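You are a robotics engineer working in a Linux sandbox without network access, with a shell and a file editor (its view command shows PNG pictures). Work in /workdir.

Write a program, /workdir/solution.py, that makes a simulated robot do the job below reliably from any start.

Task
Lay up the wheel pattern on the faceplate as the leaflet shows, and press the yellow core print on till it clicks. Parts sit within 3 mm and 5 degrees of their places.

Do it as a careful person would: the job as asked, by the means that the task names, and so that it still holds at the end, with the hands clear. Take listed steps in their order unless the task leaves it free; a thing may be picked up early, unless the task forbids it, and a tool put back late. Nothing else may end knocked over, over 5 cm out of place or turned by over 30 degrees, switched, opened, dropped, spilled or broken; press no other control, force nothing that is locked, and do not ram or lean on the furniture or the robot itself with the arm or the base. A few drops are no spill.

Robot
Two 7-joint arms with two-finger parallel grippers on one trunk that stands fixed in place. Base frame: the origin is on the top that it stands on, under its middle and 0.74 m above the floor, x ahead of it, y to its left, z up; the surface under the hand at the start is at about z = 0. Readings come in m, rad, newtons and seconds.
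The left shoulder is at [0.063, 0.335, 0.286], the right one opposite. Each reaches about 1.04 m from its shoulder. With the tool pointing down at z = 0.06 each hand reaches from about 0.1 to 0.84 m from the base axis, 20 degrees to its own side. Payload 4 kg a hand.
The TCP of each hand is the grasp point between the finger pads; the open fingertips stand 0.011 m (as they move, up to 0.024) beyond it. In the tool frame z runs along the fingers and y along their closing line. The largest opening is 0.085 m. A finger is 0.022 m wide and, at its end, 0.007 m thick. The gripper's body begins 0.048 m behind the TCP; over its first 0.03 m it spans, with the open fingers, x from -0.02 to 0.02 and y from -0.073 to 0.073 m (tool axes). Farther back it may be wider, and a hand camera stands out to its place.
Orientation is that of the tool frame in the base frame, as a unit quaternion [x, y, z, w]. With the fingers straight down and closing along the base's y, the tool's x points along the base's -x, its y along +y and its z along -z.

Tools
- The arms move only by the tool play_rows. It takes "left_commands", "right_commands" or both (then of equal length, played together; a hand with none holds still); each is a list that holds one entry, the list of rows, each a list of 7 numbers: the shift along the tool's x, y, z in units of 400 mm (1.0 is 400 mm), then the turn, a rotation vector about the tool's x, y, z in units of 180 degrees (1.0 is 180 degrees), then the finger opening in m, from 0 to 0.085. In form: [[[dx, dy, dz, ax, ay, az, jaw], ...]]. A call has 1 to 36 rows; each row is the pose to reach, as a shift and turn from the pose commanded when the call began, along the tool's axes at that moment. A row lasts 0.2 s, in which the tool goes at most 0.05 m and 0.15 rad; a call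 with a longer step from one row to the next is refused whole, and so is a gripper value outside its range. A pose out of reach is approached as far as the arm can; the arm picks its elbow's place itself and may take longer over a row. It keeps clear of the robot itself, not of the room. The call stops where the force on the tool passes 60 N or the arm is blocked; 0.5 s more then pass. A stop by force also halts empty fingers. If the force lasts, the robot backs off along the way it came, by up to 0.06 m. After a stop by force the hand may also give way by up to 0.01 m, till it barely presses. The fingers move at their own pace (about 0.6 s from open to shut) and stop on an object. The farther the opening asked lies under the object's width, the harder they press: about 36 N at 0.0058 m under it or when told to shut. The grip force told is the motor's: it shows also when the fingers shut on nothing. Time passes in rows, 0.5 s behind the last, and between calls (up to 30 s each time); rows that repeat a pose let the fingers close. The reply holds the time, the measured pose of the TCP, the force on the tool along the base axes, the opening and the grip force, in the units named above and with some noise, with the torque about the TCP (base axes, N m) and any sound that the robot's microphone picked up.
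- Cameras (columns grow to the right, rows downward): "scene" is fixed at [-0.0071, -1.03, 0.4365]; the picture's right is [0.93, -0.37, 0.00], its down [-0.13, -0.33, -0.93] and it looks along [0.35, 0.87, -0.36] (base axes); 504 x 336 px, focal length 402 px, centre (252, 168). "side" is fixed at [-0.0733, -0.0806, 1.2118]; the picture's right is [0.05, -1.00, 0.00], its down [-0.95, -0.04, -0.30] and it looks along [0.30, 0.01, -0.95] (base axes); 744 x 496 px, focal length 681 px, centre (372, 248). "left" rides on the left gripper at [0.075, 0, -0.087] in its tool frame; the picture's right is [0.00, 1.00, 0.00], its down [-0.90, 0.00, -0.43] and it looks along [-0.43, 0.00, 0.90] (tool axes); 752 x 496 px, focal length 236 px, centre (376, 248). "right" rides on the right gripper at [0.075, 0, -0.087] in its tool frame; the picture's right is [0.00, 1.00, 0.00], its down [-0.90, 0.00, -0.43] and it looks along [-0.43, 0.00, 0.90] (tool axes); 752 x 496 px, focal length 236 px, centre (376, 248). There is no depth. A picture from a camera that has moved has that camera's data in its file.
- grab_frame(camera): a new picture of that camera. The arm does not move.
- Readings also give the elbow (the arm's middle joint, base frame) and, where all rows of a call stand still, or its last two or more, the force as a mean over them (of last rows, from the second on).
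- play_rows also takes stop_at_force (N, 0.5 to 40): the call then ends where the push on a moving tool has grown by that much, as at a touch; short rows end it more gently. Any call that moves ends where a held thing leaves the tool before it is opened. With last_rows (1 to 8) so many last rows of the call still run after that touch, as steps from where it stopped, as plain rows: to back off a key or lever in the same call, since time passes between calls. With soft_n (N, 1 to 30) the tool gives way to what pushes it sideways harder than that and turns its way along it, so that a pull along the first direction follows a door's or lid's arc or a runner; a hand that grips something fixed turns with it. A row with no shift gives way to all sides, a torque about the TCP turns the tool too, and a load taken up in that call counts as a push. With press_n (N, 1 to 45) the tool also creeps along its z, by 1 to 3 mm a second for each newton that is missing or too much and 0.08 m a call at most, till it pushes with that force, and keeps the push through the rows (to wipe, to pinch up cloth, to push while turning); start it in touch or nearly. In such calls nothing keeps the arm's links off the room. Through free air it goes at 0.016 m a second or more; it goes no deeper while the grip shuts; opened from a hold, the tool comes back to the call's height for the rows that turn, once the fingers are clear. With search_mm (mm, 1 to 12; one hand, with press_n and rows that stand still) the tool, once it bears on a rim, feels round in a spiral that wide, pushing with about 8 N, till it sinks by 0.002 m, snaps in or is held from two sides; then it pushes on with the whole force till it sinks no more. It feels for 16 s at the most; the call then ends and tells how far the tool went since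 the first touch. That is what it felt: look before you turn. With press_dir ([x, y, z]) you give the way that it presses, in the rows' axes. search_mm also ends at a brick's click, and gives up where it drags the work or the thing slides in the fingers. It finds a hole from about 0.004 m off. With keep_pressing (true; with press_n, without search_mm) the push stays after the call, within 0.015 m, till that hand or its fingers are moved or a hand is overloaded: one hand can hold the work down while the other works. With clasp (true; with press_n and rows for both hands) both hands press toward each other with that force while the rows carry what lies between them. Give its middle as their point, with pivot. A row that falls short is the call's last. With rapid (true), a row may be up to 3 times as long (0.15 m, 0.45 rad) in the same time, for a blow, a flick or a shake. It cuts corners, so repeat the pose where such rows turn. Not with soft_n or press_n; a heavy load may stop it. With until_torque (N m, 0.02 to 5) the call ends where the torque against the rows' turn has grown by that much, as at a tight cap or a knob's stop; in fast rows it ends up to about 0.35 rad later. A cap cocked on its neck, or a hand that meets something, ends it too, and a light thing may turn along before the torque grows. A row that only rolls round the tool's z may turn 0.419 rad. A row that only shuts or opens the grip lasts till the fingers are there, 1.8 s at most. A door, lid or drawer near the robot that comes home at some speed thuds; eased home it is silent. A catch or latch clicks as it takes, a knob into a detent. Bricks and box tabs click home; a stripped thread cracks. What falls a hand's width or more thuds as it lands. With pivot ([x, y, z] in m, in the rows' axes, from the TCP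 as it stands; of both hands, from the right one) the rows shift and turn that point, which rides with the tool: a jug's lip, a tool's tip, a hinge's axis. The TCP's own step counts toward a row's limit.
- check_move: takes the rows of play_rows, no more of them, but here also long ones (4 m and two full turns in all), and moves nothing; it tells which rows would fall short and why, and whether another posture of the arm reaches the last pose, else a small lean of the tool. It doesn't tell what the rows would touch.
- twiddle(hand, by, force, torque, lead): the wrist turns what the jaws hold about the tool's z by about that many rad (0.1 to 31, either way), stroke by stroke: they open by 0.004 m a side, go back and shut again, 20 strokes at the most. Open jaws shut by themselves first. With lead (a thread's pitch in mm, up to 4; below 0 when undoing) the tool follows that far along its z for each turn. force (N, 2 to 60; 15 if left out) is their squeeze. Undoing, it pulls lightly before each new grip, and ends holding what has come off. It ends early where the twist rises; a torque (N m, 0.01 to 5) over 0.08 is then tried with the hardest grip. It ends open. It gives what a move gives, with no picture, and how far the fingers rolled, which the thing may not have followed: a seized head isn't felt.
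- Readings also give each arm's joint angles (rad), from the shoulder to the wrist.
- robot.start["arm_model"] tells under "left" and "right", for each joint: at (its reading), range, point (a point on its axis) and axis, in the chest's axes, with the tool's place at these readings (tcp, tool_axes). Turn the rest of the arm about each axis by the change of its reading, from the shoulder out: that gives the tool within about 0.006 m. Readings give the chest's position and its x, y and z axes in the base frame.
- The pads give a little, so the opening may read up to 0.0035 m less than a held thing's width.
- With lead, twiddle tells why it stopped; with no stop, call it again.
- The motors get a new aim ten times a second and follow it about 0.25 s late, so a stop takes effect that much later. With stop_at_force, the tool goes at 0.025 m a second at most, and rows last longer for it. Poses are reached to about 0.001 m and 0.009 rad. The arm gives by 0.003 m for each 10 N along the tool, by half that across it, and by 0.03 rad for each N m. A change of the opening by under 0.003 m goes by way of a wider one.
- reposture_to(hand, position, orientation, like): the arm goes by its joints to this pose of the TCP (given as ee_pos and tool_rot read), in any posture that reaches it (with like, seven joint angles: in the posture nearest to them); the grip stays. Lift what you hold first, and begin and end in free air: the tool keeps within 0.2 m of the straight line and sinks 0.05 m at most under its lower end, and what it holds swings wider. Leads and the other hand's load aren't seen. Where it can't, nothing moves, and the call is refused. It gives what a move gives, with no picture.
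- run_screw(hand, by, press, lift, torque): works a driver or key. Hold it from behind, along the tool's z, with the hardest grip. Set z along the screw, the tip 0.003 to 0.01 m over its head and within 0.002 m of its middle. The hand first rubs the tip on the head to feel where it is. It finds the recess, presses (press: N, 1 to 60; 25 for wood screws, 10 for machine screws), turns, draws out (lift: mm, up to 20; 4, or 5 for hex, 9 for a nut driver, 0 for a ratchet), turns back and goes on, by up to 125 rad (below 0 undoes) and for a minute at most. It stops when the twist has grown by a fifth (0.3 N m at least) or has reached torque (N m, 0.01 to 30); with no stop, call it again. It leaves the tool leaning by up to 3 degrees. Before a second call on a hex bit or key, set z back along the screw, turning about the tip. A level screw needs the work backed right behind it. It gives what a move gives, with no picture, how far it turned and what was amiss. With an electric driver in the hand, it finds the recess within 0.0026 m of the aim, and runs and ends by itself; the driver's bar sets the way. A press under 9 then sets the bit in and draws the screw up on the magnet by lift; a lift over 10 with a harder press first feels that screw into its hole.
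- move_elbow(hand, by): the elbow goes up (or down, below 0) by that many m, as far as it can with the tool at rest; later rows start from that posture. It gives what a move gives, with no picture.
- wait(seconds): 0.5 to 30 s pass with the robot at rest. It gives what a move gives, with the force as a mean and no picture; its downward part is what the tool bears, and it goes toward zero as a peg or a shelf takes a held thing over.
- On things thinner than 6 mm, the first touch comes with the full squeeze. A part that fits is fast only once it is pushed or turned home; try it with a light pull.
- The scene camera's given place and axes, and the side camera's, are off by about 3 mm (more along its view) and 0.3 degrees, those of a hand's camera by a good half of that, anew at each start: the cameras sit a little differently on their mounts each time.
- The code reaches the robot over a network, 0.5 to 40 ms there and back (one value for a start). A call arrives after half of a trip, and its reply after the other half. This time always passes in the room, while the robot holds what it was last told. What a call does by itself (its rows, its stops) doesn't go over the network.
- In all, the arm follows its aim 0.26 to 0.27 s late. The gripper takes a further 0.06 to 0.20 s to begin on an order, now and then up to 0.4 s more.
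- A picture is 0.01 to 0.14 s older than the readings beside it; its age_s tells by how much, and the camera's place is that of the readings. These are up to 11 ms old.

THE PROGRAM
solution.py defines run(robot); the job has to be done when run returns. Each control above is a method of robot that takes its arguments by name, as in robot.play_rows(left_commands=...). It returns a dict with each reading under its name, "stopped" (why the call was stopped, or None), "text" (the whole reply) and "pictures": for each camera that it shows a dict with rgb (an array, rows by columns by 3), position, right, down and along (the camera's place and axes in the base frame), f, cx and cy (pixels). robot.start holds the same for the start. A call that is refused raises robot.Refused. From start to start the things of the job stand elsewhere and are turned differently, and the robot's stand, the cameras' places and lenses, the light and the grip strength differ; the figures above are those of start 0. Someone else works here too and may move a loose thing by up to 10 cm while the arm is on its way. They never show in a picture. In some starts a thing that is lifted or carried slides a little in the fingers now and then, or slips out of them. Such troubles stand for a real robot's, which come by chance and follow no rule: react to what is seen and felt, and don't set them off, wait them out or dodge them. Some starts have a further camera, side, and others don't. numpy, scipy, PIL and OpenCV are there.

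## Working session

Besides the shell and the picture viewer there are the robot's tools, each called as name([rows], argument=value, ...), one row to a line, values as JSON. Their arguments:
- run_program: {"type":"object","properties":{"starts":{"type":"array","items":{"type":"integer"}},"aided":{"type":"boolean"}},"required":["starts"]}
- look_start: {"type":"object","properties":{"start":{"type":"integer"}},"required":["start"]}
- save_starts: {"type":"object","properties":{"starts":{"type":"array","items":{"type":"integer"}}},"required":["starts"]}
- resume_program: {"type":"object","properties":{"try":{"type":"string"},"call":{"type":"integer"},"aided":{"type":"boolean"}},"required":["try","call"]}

Start 0 reads:
clock: 0.0
left_ee_pos: [0.4578, 0.0423, 0.3849]
left_tool_rot: [0.0, 1.0, 0.0, 0.0]
left_wrist_force: [0.2, 0.5, -0.2]
left_torque: [0.0, 0.02, 0.02]
left_width: 0.0851
left_finger_force: 0.1
left_joint angles: [0.539, 0.443, -0.152, 1.044, 0.065, 1.66, 2.471]
left_elbow: [0.2162, 0.2428, 0.6635]
right_ee_pos: [0.4183, -0.3472, 0.317]
right_tool_rot: [0.001, 1.0, 0.0, 0.001]
right_wrist_force: [0.5, 0.0, 0.5]
right_torque: [0.02, 0.02, -0.01]
right_width: 0.0852
right_finger_force: 0.1
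right_joint angles: [2.044, -0.707, 1.333, 1.717, 0.686, 1.611, 2.393]
right_elbow: [0.1907, -0.5633, 0.6112]
chest position: [-0.0001, 0.0, 0.2859]
chest axes: [[1.0, -0.0004, 0.0], [0.0004, 1.0, 0.0], [0.0, 0.0, 1.0]]
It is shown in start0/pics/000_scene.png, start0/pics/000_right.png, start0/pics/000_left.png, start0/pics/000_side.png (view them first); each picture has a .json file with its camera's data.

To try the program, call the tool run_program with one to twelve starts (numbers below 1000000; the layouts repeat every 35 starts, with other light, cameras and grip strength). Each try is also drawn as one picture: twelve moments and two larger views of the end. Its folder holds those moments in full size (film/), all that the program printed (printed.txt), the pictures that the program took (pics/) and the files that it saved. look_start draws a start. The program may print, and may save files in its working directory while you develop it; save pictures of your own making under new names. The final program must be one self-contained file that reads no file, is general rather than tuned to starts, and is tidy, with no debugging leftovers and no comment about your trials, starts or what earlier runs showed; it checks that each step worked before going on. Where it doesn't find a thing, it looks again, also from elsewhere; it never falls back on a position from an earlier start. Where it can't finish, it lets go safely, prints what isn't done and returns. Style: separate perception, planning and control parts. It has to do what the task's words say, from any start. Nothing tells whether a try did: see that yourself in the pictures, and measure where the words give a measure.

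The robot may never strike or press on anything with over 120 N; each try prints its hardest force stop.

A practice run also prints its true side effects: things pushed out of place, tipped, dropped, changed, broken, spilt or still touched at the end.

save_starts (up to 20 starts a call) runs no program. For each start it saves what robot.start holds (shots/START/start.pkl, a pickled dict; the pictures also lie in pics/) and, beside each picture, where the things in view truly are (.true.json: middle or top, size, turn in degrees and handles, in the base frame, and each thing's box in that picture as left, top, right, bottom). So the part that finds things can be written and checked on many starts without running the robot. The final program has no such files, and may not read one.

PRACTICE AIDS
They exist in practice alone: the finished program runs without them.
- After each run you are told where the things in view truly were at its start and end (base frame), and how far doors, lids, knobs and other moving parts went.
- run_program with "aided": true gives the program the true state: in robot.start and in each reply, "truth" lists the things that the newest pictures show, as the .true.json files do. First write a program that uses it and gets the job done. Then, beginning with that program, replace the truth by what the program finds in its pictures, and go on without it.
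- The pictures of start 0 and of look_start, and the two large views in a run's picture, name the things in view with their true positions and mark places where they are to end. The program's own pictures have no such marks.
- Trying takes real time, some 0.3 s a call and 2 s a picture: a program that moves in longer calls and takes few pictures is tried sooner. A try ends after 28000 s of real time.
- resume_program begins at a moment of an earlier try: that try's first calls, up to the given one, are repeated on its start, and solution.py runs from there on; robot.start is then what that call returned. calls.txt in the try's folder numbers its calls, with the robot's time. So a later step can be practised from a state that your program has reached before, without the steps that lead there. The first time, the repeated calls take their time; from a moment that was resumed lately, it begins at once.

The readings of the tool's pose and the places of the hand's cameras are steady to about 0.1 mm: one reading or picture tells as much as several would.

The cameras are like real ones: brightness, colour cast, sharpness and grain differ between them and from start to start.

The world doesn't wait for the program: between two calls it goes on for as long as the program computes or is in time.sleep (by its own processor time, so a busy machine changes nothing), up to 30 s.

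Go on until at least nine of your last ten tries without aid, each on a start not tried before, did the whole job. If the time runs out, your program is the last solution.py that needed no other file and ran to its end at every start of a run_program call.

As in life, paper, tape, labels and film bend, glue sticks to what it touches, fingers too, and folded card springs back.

```bash
cd /workdir; ls -laR . | head -50; cat start0/pics/*.json; nproc; free -g; python3 -V
```

```text
.:
total 16
drwxr-xr-x  4 agent agent 4096 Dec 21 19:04 .
drwxr-xr-x 22 root  root  4096 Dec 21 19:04 ..
drwxr-xr-x  2 agent agent 4096 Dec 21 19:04 pics
drwxr-xr-x  3 agent agent 4096 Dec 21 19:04 start0

./pics:
total 8
drwxr-xr-x 2 agent agent 4096 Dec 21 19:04 .
drwxr-xr-x 4 agent agent 4096 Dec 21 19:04 ..

./start0:
total 12
drwxr-xr-x 3 agent agent 4096 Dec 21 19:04 .
drwxr-xr-x 4 agent agent 4096 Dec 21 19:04 ..
drwxr-xr-x 2 agent agent 4096 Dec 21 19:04 pics

./start0/pics:
total 1660
drwxr-xr-x 2 agent agent   4096 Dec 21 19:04 .
drwxr-xr-x 3 agent agent   4096 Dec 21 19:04 ..
-rw-r--r-- 1 agent agent    194 Jan  1  1970 000_left.json
-rw-r--r-- 1 agent agent 458033 Jan  1  1970 000_left.png
-rw-r--r-- 1 agent agent    198 Jan  1  1970 000_right.json
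-rw-r--r-- 1 agent agent 455526 Jan  1  1970 000_right.png
-rw-r--r-- 1 agent agent    197 Jan  1  1970 000_scene.json
-rw-r--r-- 1 agent agent 253584 Jan  1  1970 000_scene.png
-rw-r--r-- 1 agent agent    200 Jan  1  1970 000_side.json
-rw-r--r-- 1 agent agent 500786 Jan  1  1970 000_side.png
{"position": [0.3823, 0.0426, 0.472], "right": [0.0012, 1.0, -0.0004], "down": [0.9023, -0.0008, 0.431], "along": [0.431, -0.0009, -0.9024], "f": 235.8, "cx": 376.0, "cy": 248.0, "age_s": 0.023}{"position": [0.3431, -0.3474, 0.4039], "right": [0.0019, 1.0, -0.0001], "down": [0.9018, -0.0016, 0.4322], "along": [0.4322, -0.0009, -0.9018], "f": 235.8, "cx": 376.0, "cy": 248.0, "age_s": 0.046}{"position": [-0.0071, -1.03, 0.4365], "right": [0.928, -0.3725, 0.0], "down": [-0.1327, -0.3306, -0.9344], "along": [0.3481, 0.8672, -0.3562], "f": 402.1, "cx": 252.0, "cy": 168.0, "age_s": 0.099}{"position": [-0.0733, -0.0806, 1.2118], "right": [0.0466, -0.9989, 0.0], "down": [-0.9522, -0.0444, -0.3021], "along": [0.3018, 0.0141, -0.9533], "f": 681.4, "cx": 372.0, "cy": 248.0, "age_s": 0.093}2
               total        used        free      shared  buff/cache   available
Mem:               3           0           3           0           0           3
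Swap:              0           0           0
Python 3.13.15
```

View /workdir/start0/pics/000_scene.png

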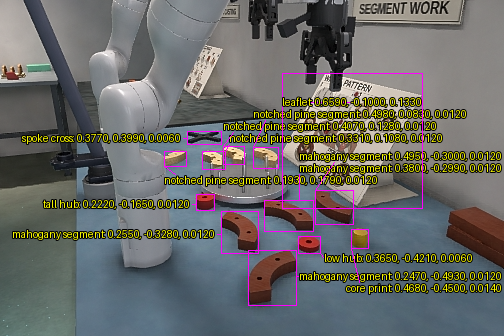

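View /workdir/start0/pics/000_right.png

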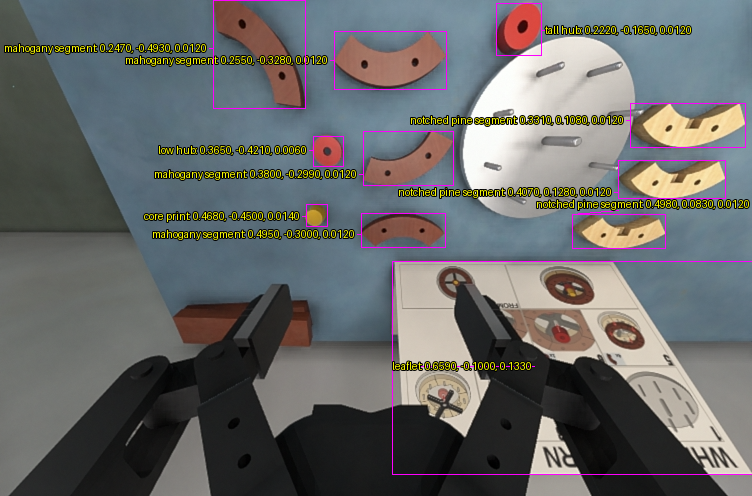

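View /workdir/start0/pics/000_left.png

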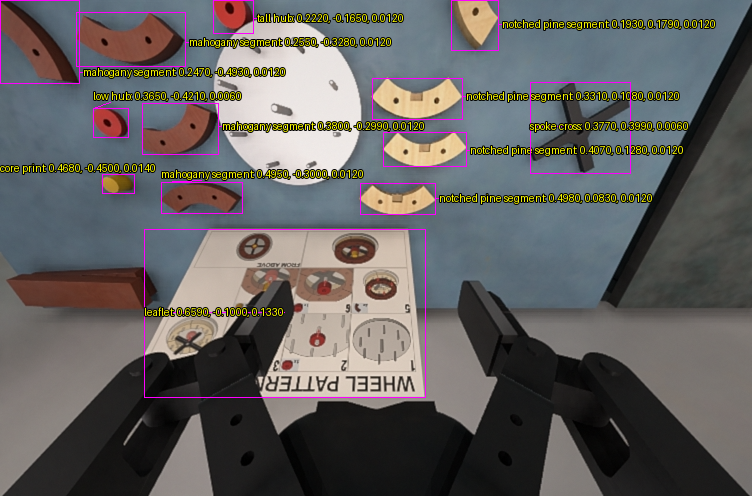

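View /workdir/start0/pics/000_side.png

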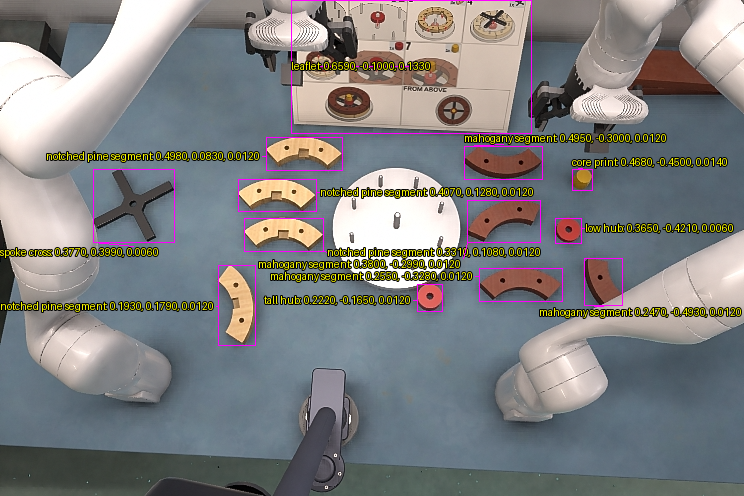

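save_starts(starts=[0,1,2,3,4,5,6,7,8,9,10,11,12,13,14,15,16,17,18,19])

```text
shots/0: start.pkl, pics/000_scene.true.json, pics/000_right.true.json, pics/000_left.true.json, pics/000_side.true.json
shots/1: start.pkl, pics/000_scene.true.json, pics/000_right.true.json, pics/000_left.true.json, pics/000_side.true.json
shots/2: start.pkl, pics/000_scene.true.json, pics/000_right.true.json, pics/000_left.true.json, pics/000_side.true.json
shots/3: start.pkl, pics/000_scene.true.json, pics/000_right.true.json, pics/000_left.true.json, pics/000_side.true.json
shots/4: start.pkl, pics/000_scene.true.json, pics/000_right.true.json, pics/000_left.true.json, pics/000_side.true.json
shots/5: start.pkl, pics/000_scene.true.json, pics/000_right.true.json, pics/000_left.true.json, pics/000_side.true.json
shots/6: start.pkl, pics/000_scene.true.json, pics/000_right.true.json, pics/000_left.true.json, pics/000_side.true.json
shots/7: start.pkl, pics/000_scene.true.json, pics/000_right.true.json, pics/000_left.true.json, pics/000_side.true.json
shots/8: start.pkl, pics/000_scene.true.json, pics/000_right.true.json, pics/000_left.true.json, pics/000_side.true.json
shots/9: start.pkl, pics/000_scene.true.json, pics/000_right.true.json, pics/000_left.true.json, pics/000_side.true.json
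shots/10: start.pkl, pics/000_scene.true.json, pics/000_right.true.json, pics/000_left.true.json, pics/000_side.true.json
shots/11: start.pkl, pics/000_scene.true.json, pics/000_right.true.json, pics/000_left.true.json, pics/000_side.true.json
shots/12: start.pkl, pics/000_scene.true.json, pics/000_right.true.json, pics/000_left.true.json, pics/000_side.true.json
shots/13: start.pkl, pics/000_scene.true.json, pics/000_right.true.json, pics/000_left.true.json, pics/000_side.true.json
shots/14: start.pkl, pics/000_scene.true.json, pics/000_right.true.json, pics/000_left.true.json, pics/000_side.true.json
shots/15: start.pkl, pics/000_scene.true.json, pics/000_right.true.json, pics/000_left.true.json, pics/000_side.true.json
shots/16: start.pkl, pics/000_scene.true.json, pics/000_right.true.json, pics/000_left.true.json, pics/000_side.true.json
shots/17: start.pkl, pics/000_scene.true.json, pics/000_right.true.json, pics/000_left.true.json, pics/000_side.true.json
shots/18: start.pkl, pics/000_scene.true.json, pics/000_right.true.json, pics/000_left.true.json, pics/000_side.true.json
shots/19: start.pkl, pics/000_scene.true.json, pics/000_right.true.json, pics/000_left.true.json, pics/000_side.true.json
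```

```bash
cd /workdir; ls -R shots/0 shots/1; cat shots/0/pics/000_side.true.json; echo; python3 -c "
import pickle
s=pickle.load(open('shots/0/start.pkl','rb'))
for k,v in s.items():
    if k=='pictures':
        for c,p in v.items(): print(c,{a:(b if a!='rgb' else b.shape) for a,b in p.items()})
    else: print(k,':',v)
"
```

```text
shots/0:
pics
start.pkl

shots/0/pics:
000_left.json
000_left.png
000_left.true.json
000_right.json
000_right.png
000_right.true.json
000_scene.json
000_scene.png
000_scene.true.json
000_side.json
000_side.png
000_side.true.json

shots/1:
pics
start.pkl

shots/1/pics:
000_left.json
000_left.png
000_left.true.json
000_right.json
000_right.png
000_right.true.json
000_scene.json
000_scene.png
000_scene.true.json
000_side.json
000_side.png
000_side.true.json
{"time_s": 0.0, "things": [{"name": "notched pine segment", "centre": [0.193, 0.179, 0.012], "size": [0.056, 0.146, 0.024], "yaw": -75.0, "tilt": 0, "foot_top_z": [0.0, 0.024], "box": [218, 265, 255, 345]}, {"name": "mahogany segment", "centre": [0.255, -0.328, 0.012], "size": [0.056, 0.146, 0.024], "yaw": 2.0, "tilt": 0, "foot_top_z": [0.0, 0.024], "box": [479, 268, 562, 301]}, {"name": "notched pine segment", "centre": [0.331, 0.108, 0.012], "size": [0.056, 0.146, 0.024], "yaw": 0.0, "tilt": 0, "foot_top_z": [0.0, 0.024], "box": [244, 218, 323, 251]}, {"name": "mahogany segment", "centre": [0.38, -0.299, 0.012], "size": [0.056, 0.146, 0.024], "yaw": 23.0, "tilt": 0, "foot_top_z": [0.0, 0.024], "box": [467, 200, 540, 242]}, {"name": "notched pine segment", "centre": [0.407, 0.128, 0.012], "size": [0.056, 0.146, 0.024], "yaw": 1.0, "tilt": 0, "foot_top_z": [0.0, 0.024], "box": [238, 179, 316, 211]}, {"name": "mahogany segment", "centre": [0.495, -0.3, 0.012], "size": [0.056, 0.146, 0.024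], "yaw": 180.0, "tilt": 0, "foot_top_z": [0.0, 0.024], "box": [464, 146, 542, 179]}, {"name": "notched pine segment", "centre": [0.498, 0.083, 0.012], "size": [0.056, 0.146, 0.024], "yaw": -1.0, "tilt": 0, "foot_top_z": [0.0, 0.024], "box": [266, 137, 342, 170]}, {"name": "mahogany segment", "centre": [0.247, -0.493, 0.012], "size": [0.056, 0.146, 0.024], "yaw": 127.0, "tilt": 0, "foot_top_z": [0.0, 0.024], "box": [584, 258, 622, 305]}, {"name": "spoke cross", "centre": [0.377, 0.399, 0.006], "size": [0.158, 0.158, 0.012], "yaw": 123.0, "tilt": 0, "foot_top_z": [0.0, 0.012], "box": [93, 169, 174, 242]}, {"name": "low hub", "centre": [0.365, -0.421, 0.006], "size": [0.044, 0.042, 0.012], "yaw": 18.0, "tilt": 0, "foot_top_z": [0.0, 0.012], "box": [555, 218, 581, 243]}, {"name": "tall hub", "centre": [0.222, -0.165, 0.012], "size": [0.044, 0.042, 0.024], "yaw": 19.0, "tilt": 0, "foot_top_z": [0.0, 0.024], "box": [417, 284, 442, 311]}, {"name": "core print", "centre": [0.468, -0.45, 0.014], "size": [0.031, 0.031, 0.028], "yaw": -71.0, "tilt": 0, "foot_top_z": [0.0, 0.028], "box": [572, 169, 592, 190]}, {"name": "leaflet", "centre": [0.659, -0.1, 0.133], "size": [0.42, 0.193, 0.265], "yaw": -90.0, "tilt": 0, "foot_top_z": [0.0, 0.265], "box": [291, 0, 531, 133]}]}
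stopped : None
text : clock: 0.0
left_ee_pos: [0.4578, 0.0423, 0.3849]
left_tool_rot: [0.0, 1.0, 0.0, 0.0]
left_wrist_force: [0.2, 0.5, -0.2]
left_torque: [0.0, 0.02, 0.02]
left_width: 0.0851
left_finger_force: 0.1
left_joint angles: [0.539, 0.443, -0.152, 1.044, 0.065, 1.66, 2.471]
left_elbow: [0.2162, 0.2428, 0.6635]
right_ee_pos: [0.4183, -0.3472, 0.317]
right_tool_rot: [0.001, 1.0, 0.0, 0.001]
right_wrist_force: [0.5, 0.0, 0.5]
right_torque: [0.02, 0.02, -0.01]
right_width: 0.0852
right_finger_force: 0.1
right_joint angles: [2.044, -0.707, 1.333, 1.717, 0.686, 1.611, 2.393]
right_elbow: [0.1907, -0.5633, 0.6112]
chest position: [-0.0001, 0.0, 0.2859]
chest axes: [[1.0, -0.0004, 0.0], [0.0004, 1.0, 0.0], [0.0, 0.0, 1.0]]
clock : 0.0
left_ee_pos : [0.4578, 0.0423, 0.3849]
left_tool_rot : [0.0, 1.0, 0.0, 0.0]
left_wrist_force : [0.2, 0.5, -0.2]
left_torque : [0.0, 0.02, 0.02]
left_width : 0.0851
left_finger_force : 0.1
left_joint angles : [0.539, 0.443, -0.152, 1.044, 0.065, 1.66, 2.471]
left_elbow : [0.2162, 0.2428, 0.6635]
right_ee_pos : [0.4183, -0.3472, 0.317]
right_tool_rot : [0.001, 1.0, 0.0, 0.001]
right_wrist_force : [0.5, 0.0, 0.5]
right_torque : [0.02, 0.02, -0.01]
right_width : 0.0852
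right_finger_force : 0.1
right_joint angles : [2.044, -0.707, 1.333, 1.717, 0.686, 1.611, 2.393]
right_elbow : [0.1907, -0.5633, 0.6112]
chest position : [-0.0001, 0.0, 0.2859]
chest axes : [[1.0, -0.0004, 0.0], [0.0004, 1.0, 0.0], [0.0, 0.0, 1.0]]
scene {'position': array([-0.0071, -1.03  ,  0.4365]), 'right': array([ 0.928 , -0.3725,  0.    ]), 'down': array([-0.1327, -0.3306, -0.9344]), 'along': array([ 0.3481,  0.8672, -0.3562]), 'f': 402.1, 'cx': 252.0, 'cy': 168.0, 'age_s': 0.099, 'rgb': (336, 504, 3)}
right {'position': array([ 0.3431, -0.3474,  0.4039]), 'right': array([ 1.9e-03,  1.0e+00, -1.0e-04]), 'down': array([ 0.9018, -0.0016,  0.4322]), 'along': array([ 4.322e-01, -9.000e-04, -9.018e-01]), 'f': 235.8, 'cx': 376.0, 'cy': 248.0, 'age_s': 0.046, 'rgb': (496, 752, 3)}
left {'position': array([0.3823, 0.0426, 0.472 ]), 'right': array([ 1.2e-03,  1.0e+00, -4.0e-04]), 'down': array([ 9.023e-01, -8.000e-04,  4.310e-01]), 'along': array([ 4.310e-01, -9.000e-04, -9.024e-01]), 'f': 235.8, 'cx': 376.0, 'cy': 248.0, 'age_s': 0.023, 'rgb': (496, 752, 3)}
side {'position': array([-0.0733, -0.0806,  1.2118]), 'right': array([ 0.0466, -0.9989,  0.    ]), 'down': array([-0.9522, -0.0444, -0.3021]), 'along': array([ 0.3018,  0.0141, -0.9533]), 'f': 681.4, 'cx': 372.0, 'cy': 248.0, 'age_s': 0.093, 'rgb': (496, 744, 3)}
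arm_model : {'left': {'at': [0.53913, 0.44314, -0.15237, 1.04371, 0.06528, 1.65911, 2.47069], 'range': [[-3.05433, 3.05433], [-2.19911, 2.19911], [-3.05433, 3.05433], [0.03491, 2.53073], [-3.05433, 3.05433], [-2.04204, 2.04204], [-3.05433, 3.05433]], 'point': [[0.06, 0.33, -0.1283], [0.0628, 0.3346, 0.0], [0.1434, 0.2938, 0.1901], [0.2169, 0.2425, 0.3806], [0.3754, 0.1084, 0.3994], [0.4579, 0.0426, 0.4087], [0.4578, 0.0425, 0.2412]], 'axis': [[0.0, 0.0, -1.0], [0.5135, 0.8581, 0.0], [0.3679, -0.2202, 0.9034], [0.6252, 0.7777, -0.0651], [0.7799, -0.6196, 0.0881], [0.622, 0.783, -0.0001], [0.0, 0.0, -1.0]], 'slides': [False, False, False, False, False, False, False], 'tcp': [0.4578, 0.0425, 0.0992], 'tool_axes': [[-1.0, 0.0004, 0.0], [0.0004, 1.0, 0.0], [0.0, 0.0, -1.0]]}, 'right': {'at': [2.04378, -0.70773, 1.33343, 1.71671, 0.68522, 1.61059, 2.39232], 'range': [[-3.05433, 3.05433], [-2.19911, 2.19911], [-3.05433, 3.05433], [0.03491, 2.53073], [-3.05433, 3.05433], [-2.04204, 2.04204], [-3.05433, 3.05433]], 'point': [[0.06, -0.33, -0.1283], [0.0648, -0.3276, 0.0], [0.1328, -0.4464, 0.1599], [0.1916, -0.5646, 0.3238], [0.3408, -0.4195, 0.3363], [0.4182, -0.3474, 0.3406], [0.4183, -0.3472, 0.1732]], 'axis': [[0.0, 0.0, 1.0], [-0.8902, -0.4556, 0.0], [-0.2962, 0.5787, -0.7598], [-0.5458, 0.5503, 0.6319], [-0.7324, -0.6796, -0.0408], [-0.6802, 0.733, -0.0005], [-0.001, -0.0003, 1.0]], 'slides': [False, False, False, False, False, False, False], 'tcp': [0.4184, -0.3472, 0.0311], 'tool_axes': [[-1.0, 0.0012, -0.001], [0.0012, 1.0, 0.0003], [0.001, 0.0003, -1.0]]}}
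```

save_starts(starts=[20,21,22,23,24])

```text
shots/20: start.pkl, pics/000_scene.true.json, pics/000_right.true.json, pics/000_left.true.json, pics/000_side.true.json
shots/21: start.pkl, pics/000_scene.true.json, pics/000_right.true.json, pics/000_left.true.json, pics/000_side.true.json
shots/22: start.pkl, pics/000_scene.true.json, pics/000_right.true.json, pics/000_left.true.json, pics/000_side.true.json
shots/23: start.pkl, pics/000_scene.true.json, pics/000_right.true.json, pics/000_left.true.json, pics/000_side.true.json
shots/24: start.pkl, pics/000_scene.true.json, pics/000_right.true.json, pics/000_left.true.json, pics/000_side.true.json
```

```bash
cd /workdir; mkdir -p dev tmp; cat > dev/sheet.py <<'E'
import pickle,sys,numpy as np,cv2
from PIL import Image
def load(i): return pickle.load(open(f'/workdir/shots/{i}/start.pkl','rb'))
if __name__=='__main__':
    for i in range(25):
        s=load(i); print(i,list(s['pictures']), s['left_ee_pos'],s['right_ee_pos'],s['left_tool_rot'],s['right_tool_rot'],s['chest position'],[ (c,p['f'],p['rgb'].shape[:2]) for c,p in s['pictures'].items()])
    ims=[]
    for i in range(12):
        s=load(i); p=s['pictures'].get('side',s['pictures']['left'])
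        im=cv2.resize(p['rgb'],(620,413)); cv2.putText(im,str(i),(10,30),0,1,(255,255,0),2); ims.append(im)
    Image.fromarray(np.vstack([np.hstack(ims[r*3:r*3+3]) for r in range(4)])).save('tmp/sheet.png')
E
python3 dev/sheet.py
```

```text
0 ['scene', 'right', 'left', 'side'] [0.4578, 0.0423, 0.3849] [0.4183, -0.3472, 0.317] [0.0, 1.0, 0.0, 0.0] [0.001, 1.0, 0.0, 0.001] [-0.0001, 0.0, 0.2859] [('scene', 402.1, (336, 504)), ('right', 235.8, (496, 752)), ('left', 235.8, (496, 752)), ('side', 681.4, (496, 744))]
1 ['scene', 'right', 'left', 'side'] [0.4593, -0.0186, 0.385] [0.4232, -0.4991, 0.2962] [0.0, 1.0, 0.0, 0.0] [0.0, 1.0, 0.0, 0.0] [0.0001, 0.0002, 0.2857] [('scene', 439.2, (336, 504)), ('right', 235.8, (496, 752)), ('left', 235.8, (496, 752)), ('side', 594.2, (496, 744))]
2 ['scene', 'right', 'left', 'side'] [0.4335, 0.1527, 0.3024] [0.4302, -0.1627, 0.2867] [0.0, 1.0, 0.0, 0.0] [0.001, 1.0, 0.0, 0.0] [-0.0002, 0.0001, 0.2858] [('scene', 389.8, (336, 504)), ('right', 235.8, (496, 752)), ('left', 235.8, (496, 752)), ('side', 458.8, (496, 744))]
3 ['scene', 'right', 'left', 'side'] [0.4367, 0.1438, 0.3339] [0.4736, -0.2666, 0.2775] [0.0, 1.0, 0.0, 0.0] [0.001, 1.0, 0.0, 0.0] [0.0001, 0.0001, 0.2856] [('scene', 461.6, (336, 504)), ('right', 235.8, (496, 752)), ('left', 235.8, (496, 752)), ('side', 555.1, (496, 744))]
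4 ['scene', 'right', 'left', 'side'] [0.4896, 0.5503, 0.3082] [0.3762, -0.0064, 0.3222] [0.0, 1.0, 0.0, 0.0] [0.001, 1.0, 0.0, 0.0] [-0.0001, -0.0, 0.2858] [('scene', 387.4, (336, 504)), ('right', 235.8, (496, 752)), ('left', 235.8, (496, 752)), ('side', 627.1, (496, 744))]
5 ['scene', 'right', 'left', 'side'] [0.3781, 0.262, 0.3771] [0.36, -0.109, 0.3618] [0.0, 1.0, 0.0, 0.001] [0.0, 1.0, 0.0, 0.0] [0.0001, 0.0001, 0.2859] [('scene', 403.4, (336, 504)), ('right', 235.8, (496, 752)), ('left', 235.8, (496, 752)), ('side', 681.4, (496, 744))]
6 ['scene', 'right', 'left', 'side'] [0.4369, 0.4497, 0.3652] [0.3725, 0.0532, 0.3175] [0.001, 1.0, 0.0, 0.0] [0.001, 1.0, 0.001, 0.0] [0.0, -0.0, 0.2859] [('scene', 453.8, (336, 504)), ('right', 235.8, (496, 752)), ('left', 235.8, (496, 752)), ('side', 681.4, (496, 744))]
7 ['scene', 'right', 'left', 'side'] [0.4197, 0.1879, 0.305] [0.4282, -0.1679, 0.3373] [0.0, 1.0, 0.0, 0.0] [0.0, 1.0, 0.0, 0.0] [0.0, 0.0, 0.2857] [('scene', 461.6, (336, 504)), ('right', 235.8, (496, 752)), ('left', 235.8, (496, 752)), ('side', 646.8, (496, 744))]
8 ['scene', 'right', 'left', 'side'] [0.4204, 0.1866, 0.298] [0.3628, -0.0999, 0.3701] [0.0, 1.0, 0.0, 0.0] [0.0, 1.0, 0.0, 0.0] [0.0001, 0.0001, 0.2857] [('scene', 376.1, (336, 504)), ('right', 235.8, (496, 752)), ('left', 235.8, (496, 752)), ('side', 681.4, (496, 744))]
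9 ['scene', 'right', 'left', 'side'] [0.4459, 0.1124, 0.308] [0.478, -0.2588, 0.3318] [0.001, 1.0, 0.0, 0.0] [0.001, 1.0, 0.0, 0.001] [0.0001, 0.0, 0.2858] [('scene', 387.7, (336, 504)), ('right', 235.8, (496, 752)), ('left', 235.8, (496, 752)), ('side', 681.4, (496, 744))]
10 ['scene', 'right', 'left', 'side'] [0.4554, -0.064, 0.3852] [0.3607, -0.5388, 0.363] [0.0, 1.0, 0.0, 0.0] [0.0, 1.0, 0.0, 0.0] [-0.0, 0.0001, 0.2859] [('scene', 407.5, (336, 504)), ('right', 235.8, (496, 752)), ('left', 235.8, (496, 752)), ('side', 569.6, (496, 744))]
11 ['scene', 'right', 'left', 'side'] [0.4166, 0.1947, 0.2862] [0.4325, -0.1564, 0.2862] [0.0, 1.0, 0.0, 0.001] [0.0, 1.0, 0.0, 0.0] [0.0, -0.0001, 0.2856] [('scene', 414.2, (336, 504)), ('right', 235.8, (496, 752)), ('left', 235.8, (496, 752)), ('side', 538.6, (496, 744))]
12 ['scene', 'right', 'left', 'side'] [0.3865, 0.382, 0.3256] [0.3755, -0.0236, 0.2835] [0.001, 1.0, 0.0, 0.0] [0.0, 1.0, 0.001, 0.001] [-0.0001, -0.0001, 0.2858] [('scene', 461.6, (336, 504)), ('right', 235.8, (496, 752)), ('left', 235.8, (496, 752)), ('side', 655.9, (496, 744))]
13 ['scene', 'right', 'left', 'side'] [0.5222, 0.4611, 0.2784] [0.3745, -0.0357, 0.2805] [0.001, 1.0, 0.0, 0.0] [0.0, 1.0, 0.0, 0.0] [-0.0001, 0.0001, 0.2858] [('scene', 386.5, (336, 504)), ('right', 235.8, (496, 752)), ('left', 235.8, (496, 752)), ('side', 681.4, (496, 744))]
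14 ['scene', 'right', 'left', 'side'] [0.4566, -0.0554, 0.3852] [0.396, -0.591, 0.2914] [0.0, 1.0, 0.0, 0.0] [0.0, 1.0, 0.0, 0.0] [0.0002, -0.0001, 0.2858] [('scene', 395.1, (336, 504)), ('right', 235.8, (496, 752)), ('left', 235.8, (496, 752)), ('side', 681.4, (496, 744))]
15 ['scene', 'right', 'left', 'side'] [0.3586, 0.1135, 0.3784] [0.4261, -0.1725, 0.3619] [0.0, 1.0, 0.0, 0.0] [0.0, 1.0, 0.0, 0.0] [0.0001, 0.0, 0.2858] [('scene', 461.6, (336, 504)), ('right', 235.8, (496, 752)), ('left', 235.8, (496, 752)), ('side', 504.7, (496, 744))]
16 ['scene', 'right', 'left', 'side'] [0.4127, 0.203, 0.3687] [0.4363, -0.1453, 0.3061] [0.0, 1.0, 0.0, 0.0] [0.001, 1.0, 0.0, 0.0] [-0.0001, 0.0, 0.2858] [('scene', 456.5, (336, 504)), ('right', 235.8, (496, 752)), ('left', 235.8, (496, 752)), ('side', 439.7, (496, 744))]
17 ['scene', 'right', 'left', 'side'] [0.4887, 0.2379, 0.2976] [0.4211, -0.185, 0.3248] [0.0, 1.0, 0.0, 0.0] [0.0, 1.0, 0.001, 0.001] [0.0, -0.0, 0.2858] [('scene', 393.9, (336, 504)), ('right', 235.8, (496, 752)), ('left', 235.8, (496, 752)), ('side', 573.6, (496, 744))]
18 ['scene', 'right', 'left', 'side'] [0.4283, 0.6185, 0.2889] [0.3759, 0.0142, 0.294] [0.0, 1.0, 0.0, 0.0] [0.0, 1.0, 0.0, 0.0] [-0.0001, -0.0001, 0.2858] [('scene', 461.6, (336, 504)), ('right', 235.8, (496, 752)), ('left', 235.8, (496, 752)), ('side', 537.2, (496, 744))]
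19 ['scene', 'right', 'left', 'side'] [0.409, 0.2096, 0.2964] [0.4083, -0.2114, 0.3611] [0.0, 1.0, 0.0, 0.0] [0.0, 1.0, 0.0, 0.0] [-0.0002, -0.0001, 0.2857] [('scene', 408.7, (336, 504)), ('right', 235.8, (496, 752)), ('left', 235.8, (496, 752)), ('side', 609.2, (496, 744))]
20 ['scene', 'right', 'left', 'side'] [0.4605, 0.396, 0.3] [0.4452, -0.1145, 0.324] [0.001, 1.0, 0.0, 0.0] [0.0, 1.0, 0.0, 0.0] [-0.0, -0.0001, 0.2859] [('scene', 405.8, (336, 504)), ('right', 235.8, (496, 752)), ('left', 235.8, (496, 752)), ('side', 681.4, (496, 744))]
21 ['scene', 'right', 'left', 'side'] [0.3959, 0.2346, 0.3484] [0.4222, -0.1824, 0.3473] [-0.001, 1.0, 0.0, 0.001] [0.0, 1.0, 0.0, 0.0] [-0.0, -0.0002, 0.2858] [('scene', 438.0, (336, 504)), ('right', 235.8, (496, 752)), ('left', 235.8, (496, 752)), ('side', 596.8, (496, 744))]
22 ['scene', 'right', 'left', 'side'] [0.4183, 0.1906, 0.2918] [0.4972, -0.2201, 0.2802] [0.0, 1.0, 0.0, 0.0] [0.001, 1.0, 0.0, 0.001] [0.0, 0.0002, 0.2859] [('scene', 406.3, (336, 504)), ('right', 235.8, (496, 752)), ('left', 235.8, (496, 752)), ('side', 681.4, (496, 744))]
23 ['scene', 'right', 'left', 'side'] [0.3898, 0.2439, 0.3456] [0.4285, -0.1666, 0.2877] [0.0, 1.0, 0.0, 0.0] [0.0, 1.0, 0.0, 0.0] [0.0001, 0.0001, 0.286] [('scene', 461.6, (336, 504)), ('right', 235.8, (496, 752)), ('left', 235.8, (496, 752)), ('side', 606.1, (496, 744))]
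24 ['scene', 'right', 'left', 'side'] [0.456, -0.0589, 0.3849] [0.4058, -0.451, 0.3259] [0.0, 1.0, 0.0, 0.0] [0.0, 1.0, 0.0, 0.0] [-0.0, -0.0001, 0.2857] [('scene', 361.7, (336, 504)), ('right', 235.8, (496, 752)), ('left', 235.8, (496, 752)), ('side', 650.0, (496, 744))]
```

View /workdir/tmp/sheet.png

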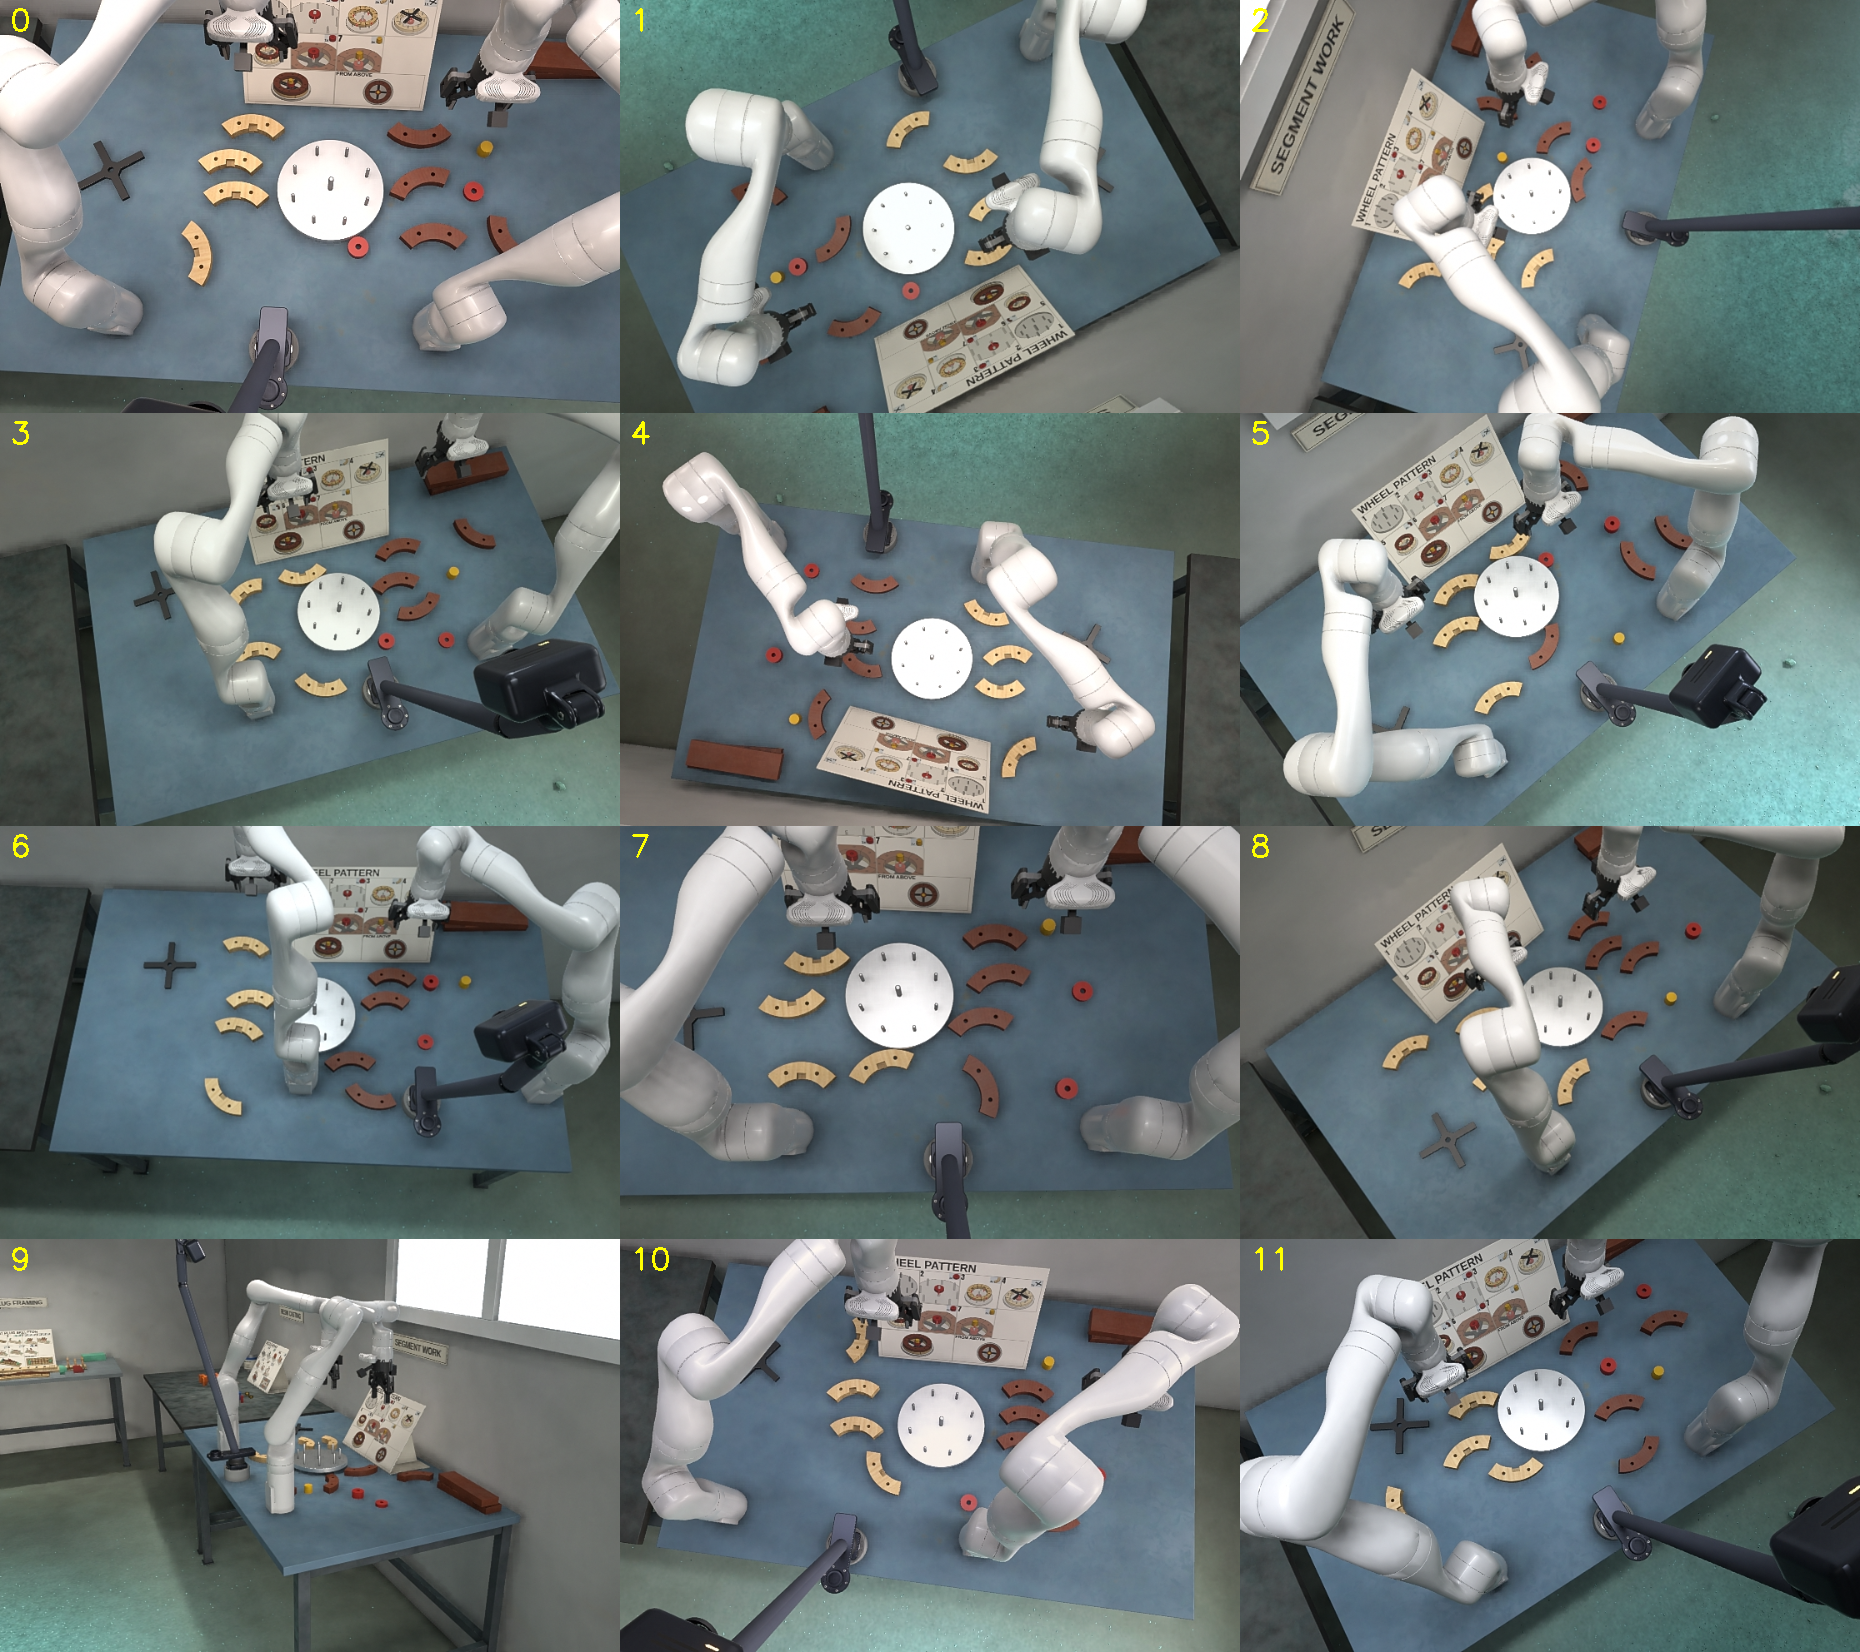

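```bash
cd /workdir; cat > dev/truth.py <<'E'
import json,glob,numpy as np
def truth(i):
    out=[]
    for f in glob.glob(f'/workdir/shots/{i}/pics/*.true.json'):
        for t in json.load(open(f))['things']:
            if not any(o['name']==t['name'] and np.allclose(o['centre'],t['centre'],atol=.002) for o in out): out.append(t)
    return sorted(out,key=lambda t:t['name'])
if __name__=='__main__':
    for i in range(25):
        print(i,'; '.join(f"{t['name'].split()[0][:4]} {t['centre'][0]:.2f},{t['centre'][1]:.2f},{t['yaw']:.0f}" for t in truth(i)))
    print({(t['name'],tuple(t['size']),tuple(t['foot_top_z'])) for i in range(25) for t in truth(i)})
E
python3 dev/truth.py
```

```text
0 core 0.47,-0.45,-71; leaf 0.66,-0.10,-90; low 0.36,-0.42,18; maho 0.26,-0.33,2; maho 0.38,-0.30,23; maho 0.49,-0.30,180; maho 0.25,-0.49,127; notc 0.19,0.18,-75; notc 0.33,0.11,0; notc 0.41,0.13,1; notc 0.50,0.08,-1; spok 0.38,0.40,123; tall 0.22,-0.17,19
1 core 0.31,-0.56,110; leaf 0.66,-0.20,-90; low 0.50,-0.27,-41; maho 0.70,-0.71,-92; maho 0.09,-0.51,147; maho 0.29,-0.39,31; maho 0.44,-0.70,136; maho 0.51,-0.43,-7; notc 0.27,0.02,-17; notc 0.11,-0.09,-167; notc 0.40,0.03,175; notc 0.50,-0.04,-1; spok 0.43,0.28,-151; tall 0.31,-0.50,87
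2 core 0.47,-0.09,44; leaf 0.66,0.02,-90; low 0.23,-0.36,-85; maho 0.22,-0.09,5; maho 0.34,-0.20,-32; maho 0.48,-0.39,-3; maho 0.54,-0.24,-98; notc 0.27,0.20,-21; notc 0.50,0.07,-8; notc 0.41,0.21,4; notc 0.59,0.32,-52; spok 0.25,0.43,-59; tall 0.21,-0.21,-168
3 core 0.28,-0.31,-41; leaf 0.56,0.04,-90; low 0.09,-0.23,174; maho 0.60,-0.46,-92; maho 0.60,-0.47,-87; maho 0.39,-0.42,128; maho 0.20,-0.18,-166; maho 0.30,-0.14,-2; maho 0.40,-0.18,2; notc 0.05,0.15,156; notc 0.19,0.31,-6; notc 0.37,0.31,31; notc 0.39,0.12,177; spok 0.44,0.54,-83; tall 0.13,-0.06,-160
4 core 0.57,-0.17,-2; leaf 0.64,0.18,-97; low 0.13,-0.19,71; maho 0.15,0.00,3; maho 0.28,-0.04,-8; maho 0.39,-0.01,-23; maho 0.55,-0.10,-90; notc 0.20,0.34,-17; notc 0.31,0.42,-168; notc 0.41,0.41,4; notc 0.60,0.47,-124; spok 0.26,0.65,-115; tall 0.40,-0.26,87
5 core 0.08,-0.14,-48; leaf 0.66,0.00,-90; low 0.39,-0.14,-93; maho 0.21,-0.33,90; maho 0.19,0.03,-158; maho 0.55,-0.36,-77; maho 0.21,-0.47,98; notc 0.16,0.21,-9; notc 0.48,-0.08,177; notc 0.38,0.19,-9; notc 0.48,0.12,-6; spok 0.26,0.49,-59; tall 0.34,-0.35,-17
6 core 0.38,-0.15,175; leaf 0.53,0.17,-88; low 0.18,-0.02,-130; maho 0.60,-0.21,-92; maho 0.01,0.14,164; maho 0.11,0.19,4; maho 0.30,0.09,4; maho 0.38,0.07,-1; notc -0.01,0.55,138; notc 0.20,0.52,-13; notc 0.29,0.49,2; notc 0.47,0.52,-9; spok 0.40,0.75,3; tall 0.37,-0.04,-1
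7 core 0.51,-0.23,73; leaf 0.65,0.14,-93; low 0.36,-0.30,75; maho 0.15,-0.08,-69; maho 0.29,-0.08,8; maho 0.39,-0.12,10; maho 0.48,-0.11,-2; notc 0.20,0.14,19; notc 0.18,0.31,-1; notc 0.33,0.33,-172; notc 0.43,0.28,-175; spok 0.31,0.57,-84; tall 0.14,-0.26,-60
8 core 0.17,-0.20,72; leaf 0.65,0.14,-85; low 0.51,-0.34,-1; maho 0.20,-0.05,-15; maho 0.33,-0.23,-3; maho 0.40,-0.16,2; maho 0.50,-0.18,-8; notc 0.17,0.16,20; notc 0.29,0.30,-32; notc 0.46,0.25,-14; notc 0.52,0.45,-3; spok 0.26,0.51,81; tall 0.29,-0.41,170
9 core 0.20,-0.24,19; leaf 0.66,0.00,-90; low 0.39,-0.45,-150; maho 0.70,-0.51,-92; maho 0.13,-0.19,179; maho 0.30,-0.23,-29; maho 0.46,-0.16,-94; maho 0.63,-0.29,72; notc 0.14,0.15,-150; notc 0.27,0.21,6; notc 0.40,0.23,-2; notc 0.50,0.21,-8; spok 0.45,0.48,150; tall 0.35,-0.35,-179
10 core 0.57,-0.48,-103; leaf 0.64,-0.20,-88; low 0.15,-0.30,-161; maho 0.13,-0.52,-180; maho 0.33,-0.43,-2; maho 0.41,-0.43,1; maho 0.48,-0.43,-1; notc 0.20,-0.06,133; notc 0.32,0.03,3; notc 0.42,0.06,15; notc 0.58,0.07,-92; spok 0.47,0.34,-35; tall 0.27,-0.63,39
11 core 0.28,-0.34,-140; leaf 0.64,-0.01,-90; low 0.51,-0.46,69; maho 0.10,-0.16,-170; maho 0.25,-0.19,-13; maho 0.48,-0.21,8; maho 0.40,-0.45,-15; notc 0.30,0.45,89; notc 0.24,0.14,158; notc 0.36,0.23,3; notc 0.46,0.15,-9; spok 0.52,0.35,-118; tall 0.36,-0.23,166
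12 core 0.30,-0.28,-88; leaf 0.60,0.14,-89; low 0.32,-0.12,-172; maho 0.09,-0.17,29; maho 0.24,-0.04,-6; maho 0.42,0.01,15; maho 0.50,-0.19,112; notc 0.12,0.18,139; notc 0.26,0.39,1; notc 0.33,0.41,-3; notc 0.43,0.36,-2; spok 0.34,0.66,-153; tall 0.22,-0.25,76
13 core 0.61,-0.21,-61; leaf 0.66,0.20,-91; low 0.43,-0.27,-133; maho 0.27,-0.07,171; maho 0.25,-0.29,-88; maho 0.41,-0.08,86; maho 0.51,0.06,9; notc 0.15,0.58,20; notc 0.23,0.35,-154; notc 0.34,0.47,9; notc 0.47,0.34,11; spok 0.50,0.57,172; tall 0.59,-0.10,155
14 core 0.22,-0.67,78; leaf 0.64,-0.17,-88; low 0.45,-0.78,-144; maho 0.21,-0.43,-82; maho 0.33,-0.50,2; maho 0.41,-0.53,1; maho 0.51,-0.49,20; notc 0.11,-0.11,157; notc 0.33,-0.06,2; notc 0.41,-0.07,1; notc 0.49,-0.08,-2; spok 0.21,0.14,136; tall 0.58,-0.76,-165
15 core 0.47,0.04,-160; leaf 0.64,0.09,-91; low 0.40,-0.36,-5; maho 0.16,-0.03,157; maho 0.21,-0.31,-154; maho 0.37,-0.24,-92; maho 0.59,-0.19,-74; notc 0.12,0.16,40; notc 0.25,0.37,54; notc 0.38,0.34,3; notc 0.48,0.31,0; spok 0.35,0.62,-121; tall 0.30,-0.05,-175
16 core 0.35,-0.40,-33; leaf 0.66,0.08,-90; low 0.51,-0.17,81; maho 0.21,-0.16,-48; maho 0.33,-0.17,2; maho 0.43,-0.13,6; maho 0.55,-0.29,170; notc 0.18,0.20,-23; notc 0.30,0.34,-10; notc 0.39,0.36,-3; notc 0.47,0.29,6; spok 0.37,0.58,-129; tall 0.45,-0.28,32
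17 core 0.40,-0.37,40; leaf 0.65,0.03,-85; low 0.47,-0.07,79; maho 0.18,-0.29,3; maho 0.29,-0.26,0; maho 0.40,-0.23,16; maho 0.55,-0.30,-25; notc 0.15,0.15,2; notc 0.27,0.16,10; notc 0.40,0.22,3; notc 0.48,0.23,-1; spok 0.28,0.42,-167; tall 0.13,-0.14,-146
18 core 0.41,-0.16,-51; leaf 0.63,0.26,-89; low 0.10,-0.18,-56; maho 0.19,0.07,91; maho 0.31,-0.07,-6; maho 0.39,0.00,-1; maho 0.51,-0.06,0; notc 0.21,0.54,15; notc 0.18,0.25,178; notc 0.39,0.40,-16; notc 0.48,0.43,-1; spok 0.40,0.67,134; tall 0.51,-0.18,-20
19 core 0.58,-0.28,141; leaf 0.60,-0.03,-91; low 0.22,-0.16,-88; maho 0.12,-0.13,-176; maho 0.34,-0.25,9; maho 0.34,-0.39,-98; maho 0.45,-0.26,-176; notc 0.14,0.10,-104; notc 0.26,0.29,105; notc 0.41,0.23,0; notc 0.64,0.29,-63; spok 0.34,0.51,-129; tall 0.58,-0.41,53
20 core 0.70,-0.15,151; leaf 0.65,0.14,-88; low 0.29,-0.24,-115; maho 0.26,-0.17,93; maho 0.21,-0.02,20; maho 0.39,-0.12,9; maho 0.49,-0.10,4; notc 0.19,0.20,-100; notc 0.33,0.32,1; notc 0.40,0.34,1; notc 0.49,0.31,-5; spok 0.31,0.59,145; tall 0.42,-0.30,101
21 core 0.48,-0.07,14; leaf 0.65,0.07,-94; low 0.48,-0.46,7; maho 0.10,-0.03,173; maho 0.37,-0.12,-35; maho 0.38,-0.33,100; maho 0.56,-0.23,104; notc 0.20,0.36,-156; notc 0.16,0.12,70; notc 0.33,0.31,13; notc 0.43,0.30,10; spok 0.43,0.57,18; tall 0.24,-0.24,144
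22 core 0.49,-0.07,-141; leaf 0.66,0.01,-90; low 0.40,-0.30,-159; maho 0.70,-0.46,-92; maho 0.70,-0.47,-87; maho 0.15,-0.03,110; maho 0.18,-0.18,-168; maho 0.32,-0.14,137; maho 0.54,-0.33,-166; notc 0.17,0.11,-60; notc 0.26,0.27,-23; notc 0.38,0.24,-3; notc 0.46,0.23,-179; spok 0.51,0.47,45; tall 0.37,-0.39,-36
23 core 0.23,-0.32,31; leaf 0.65,-0.00,-86; low 0.50,-0.14,-86; maho 0.11,-0.12,-68; maho 0.41,-0.20,1; maho 0.52,-0.45,116; maho 0.61,-0.30,102; notc 0.16,0.21,-164; notc 0.27,0.21,1; notc 0.39,0.20,12; notc 0.48,0.26,1; spok 0.35,0.42,-101; tall 0.35,-0.40,29
24 core 0.27,-0.52,29; leaf 0.64,-0.14,-90; low 0.37,-0.58,153; maho 0.24,-0.37,169; maho 0.17,-0.62,-141; maho 0.44,-0.45,140; maho 0.50,-0.63,38; notc 0.14,-0.19,-32; notc 0.38,-0.01,10; notc 0.22,0.23,-60; notc 0.12,-0.02,-15; spok 0.42,0.24,61; tall 0.56,-0.46,-86
{('spoke cross', (0.158, 0.158, 0.012), (0.0, 0.012)), ('mahogany plank', (0.26, 0.07, 0.026), (0.026, 0.052)), ('mahogany segment', (0.056, 0.146, 0.024), (0.0, 0.024)), ('low hub', (0.044, 0.042, 0.012), (0.0, 0.012)), ('tall hub', (0.044, 0.042, 0.024), (0.0, 0.024)), ('notched pine segment', (0.056, 0.146, 0.024), (0.0, 0.024)), ('mahogany plank', (0.26, 0.07, 0.026), (0.0, 0.026)), ('leaflet', (0.42, 0.193, 0.265), (0.0, 0.265)), ('core print', (0.031, 0.031, 0.028), (0.0, 0.028))}
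```

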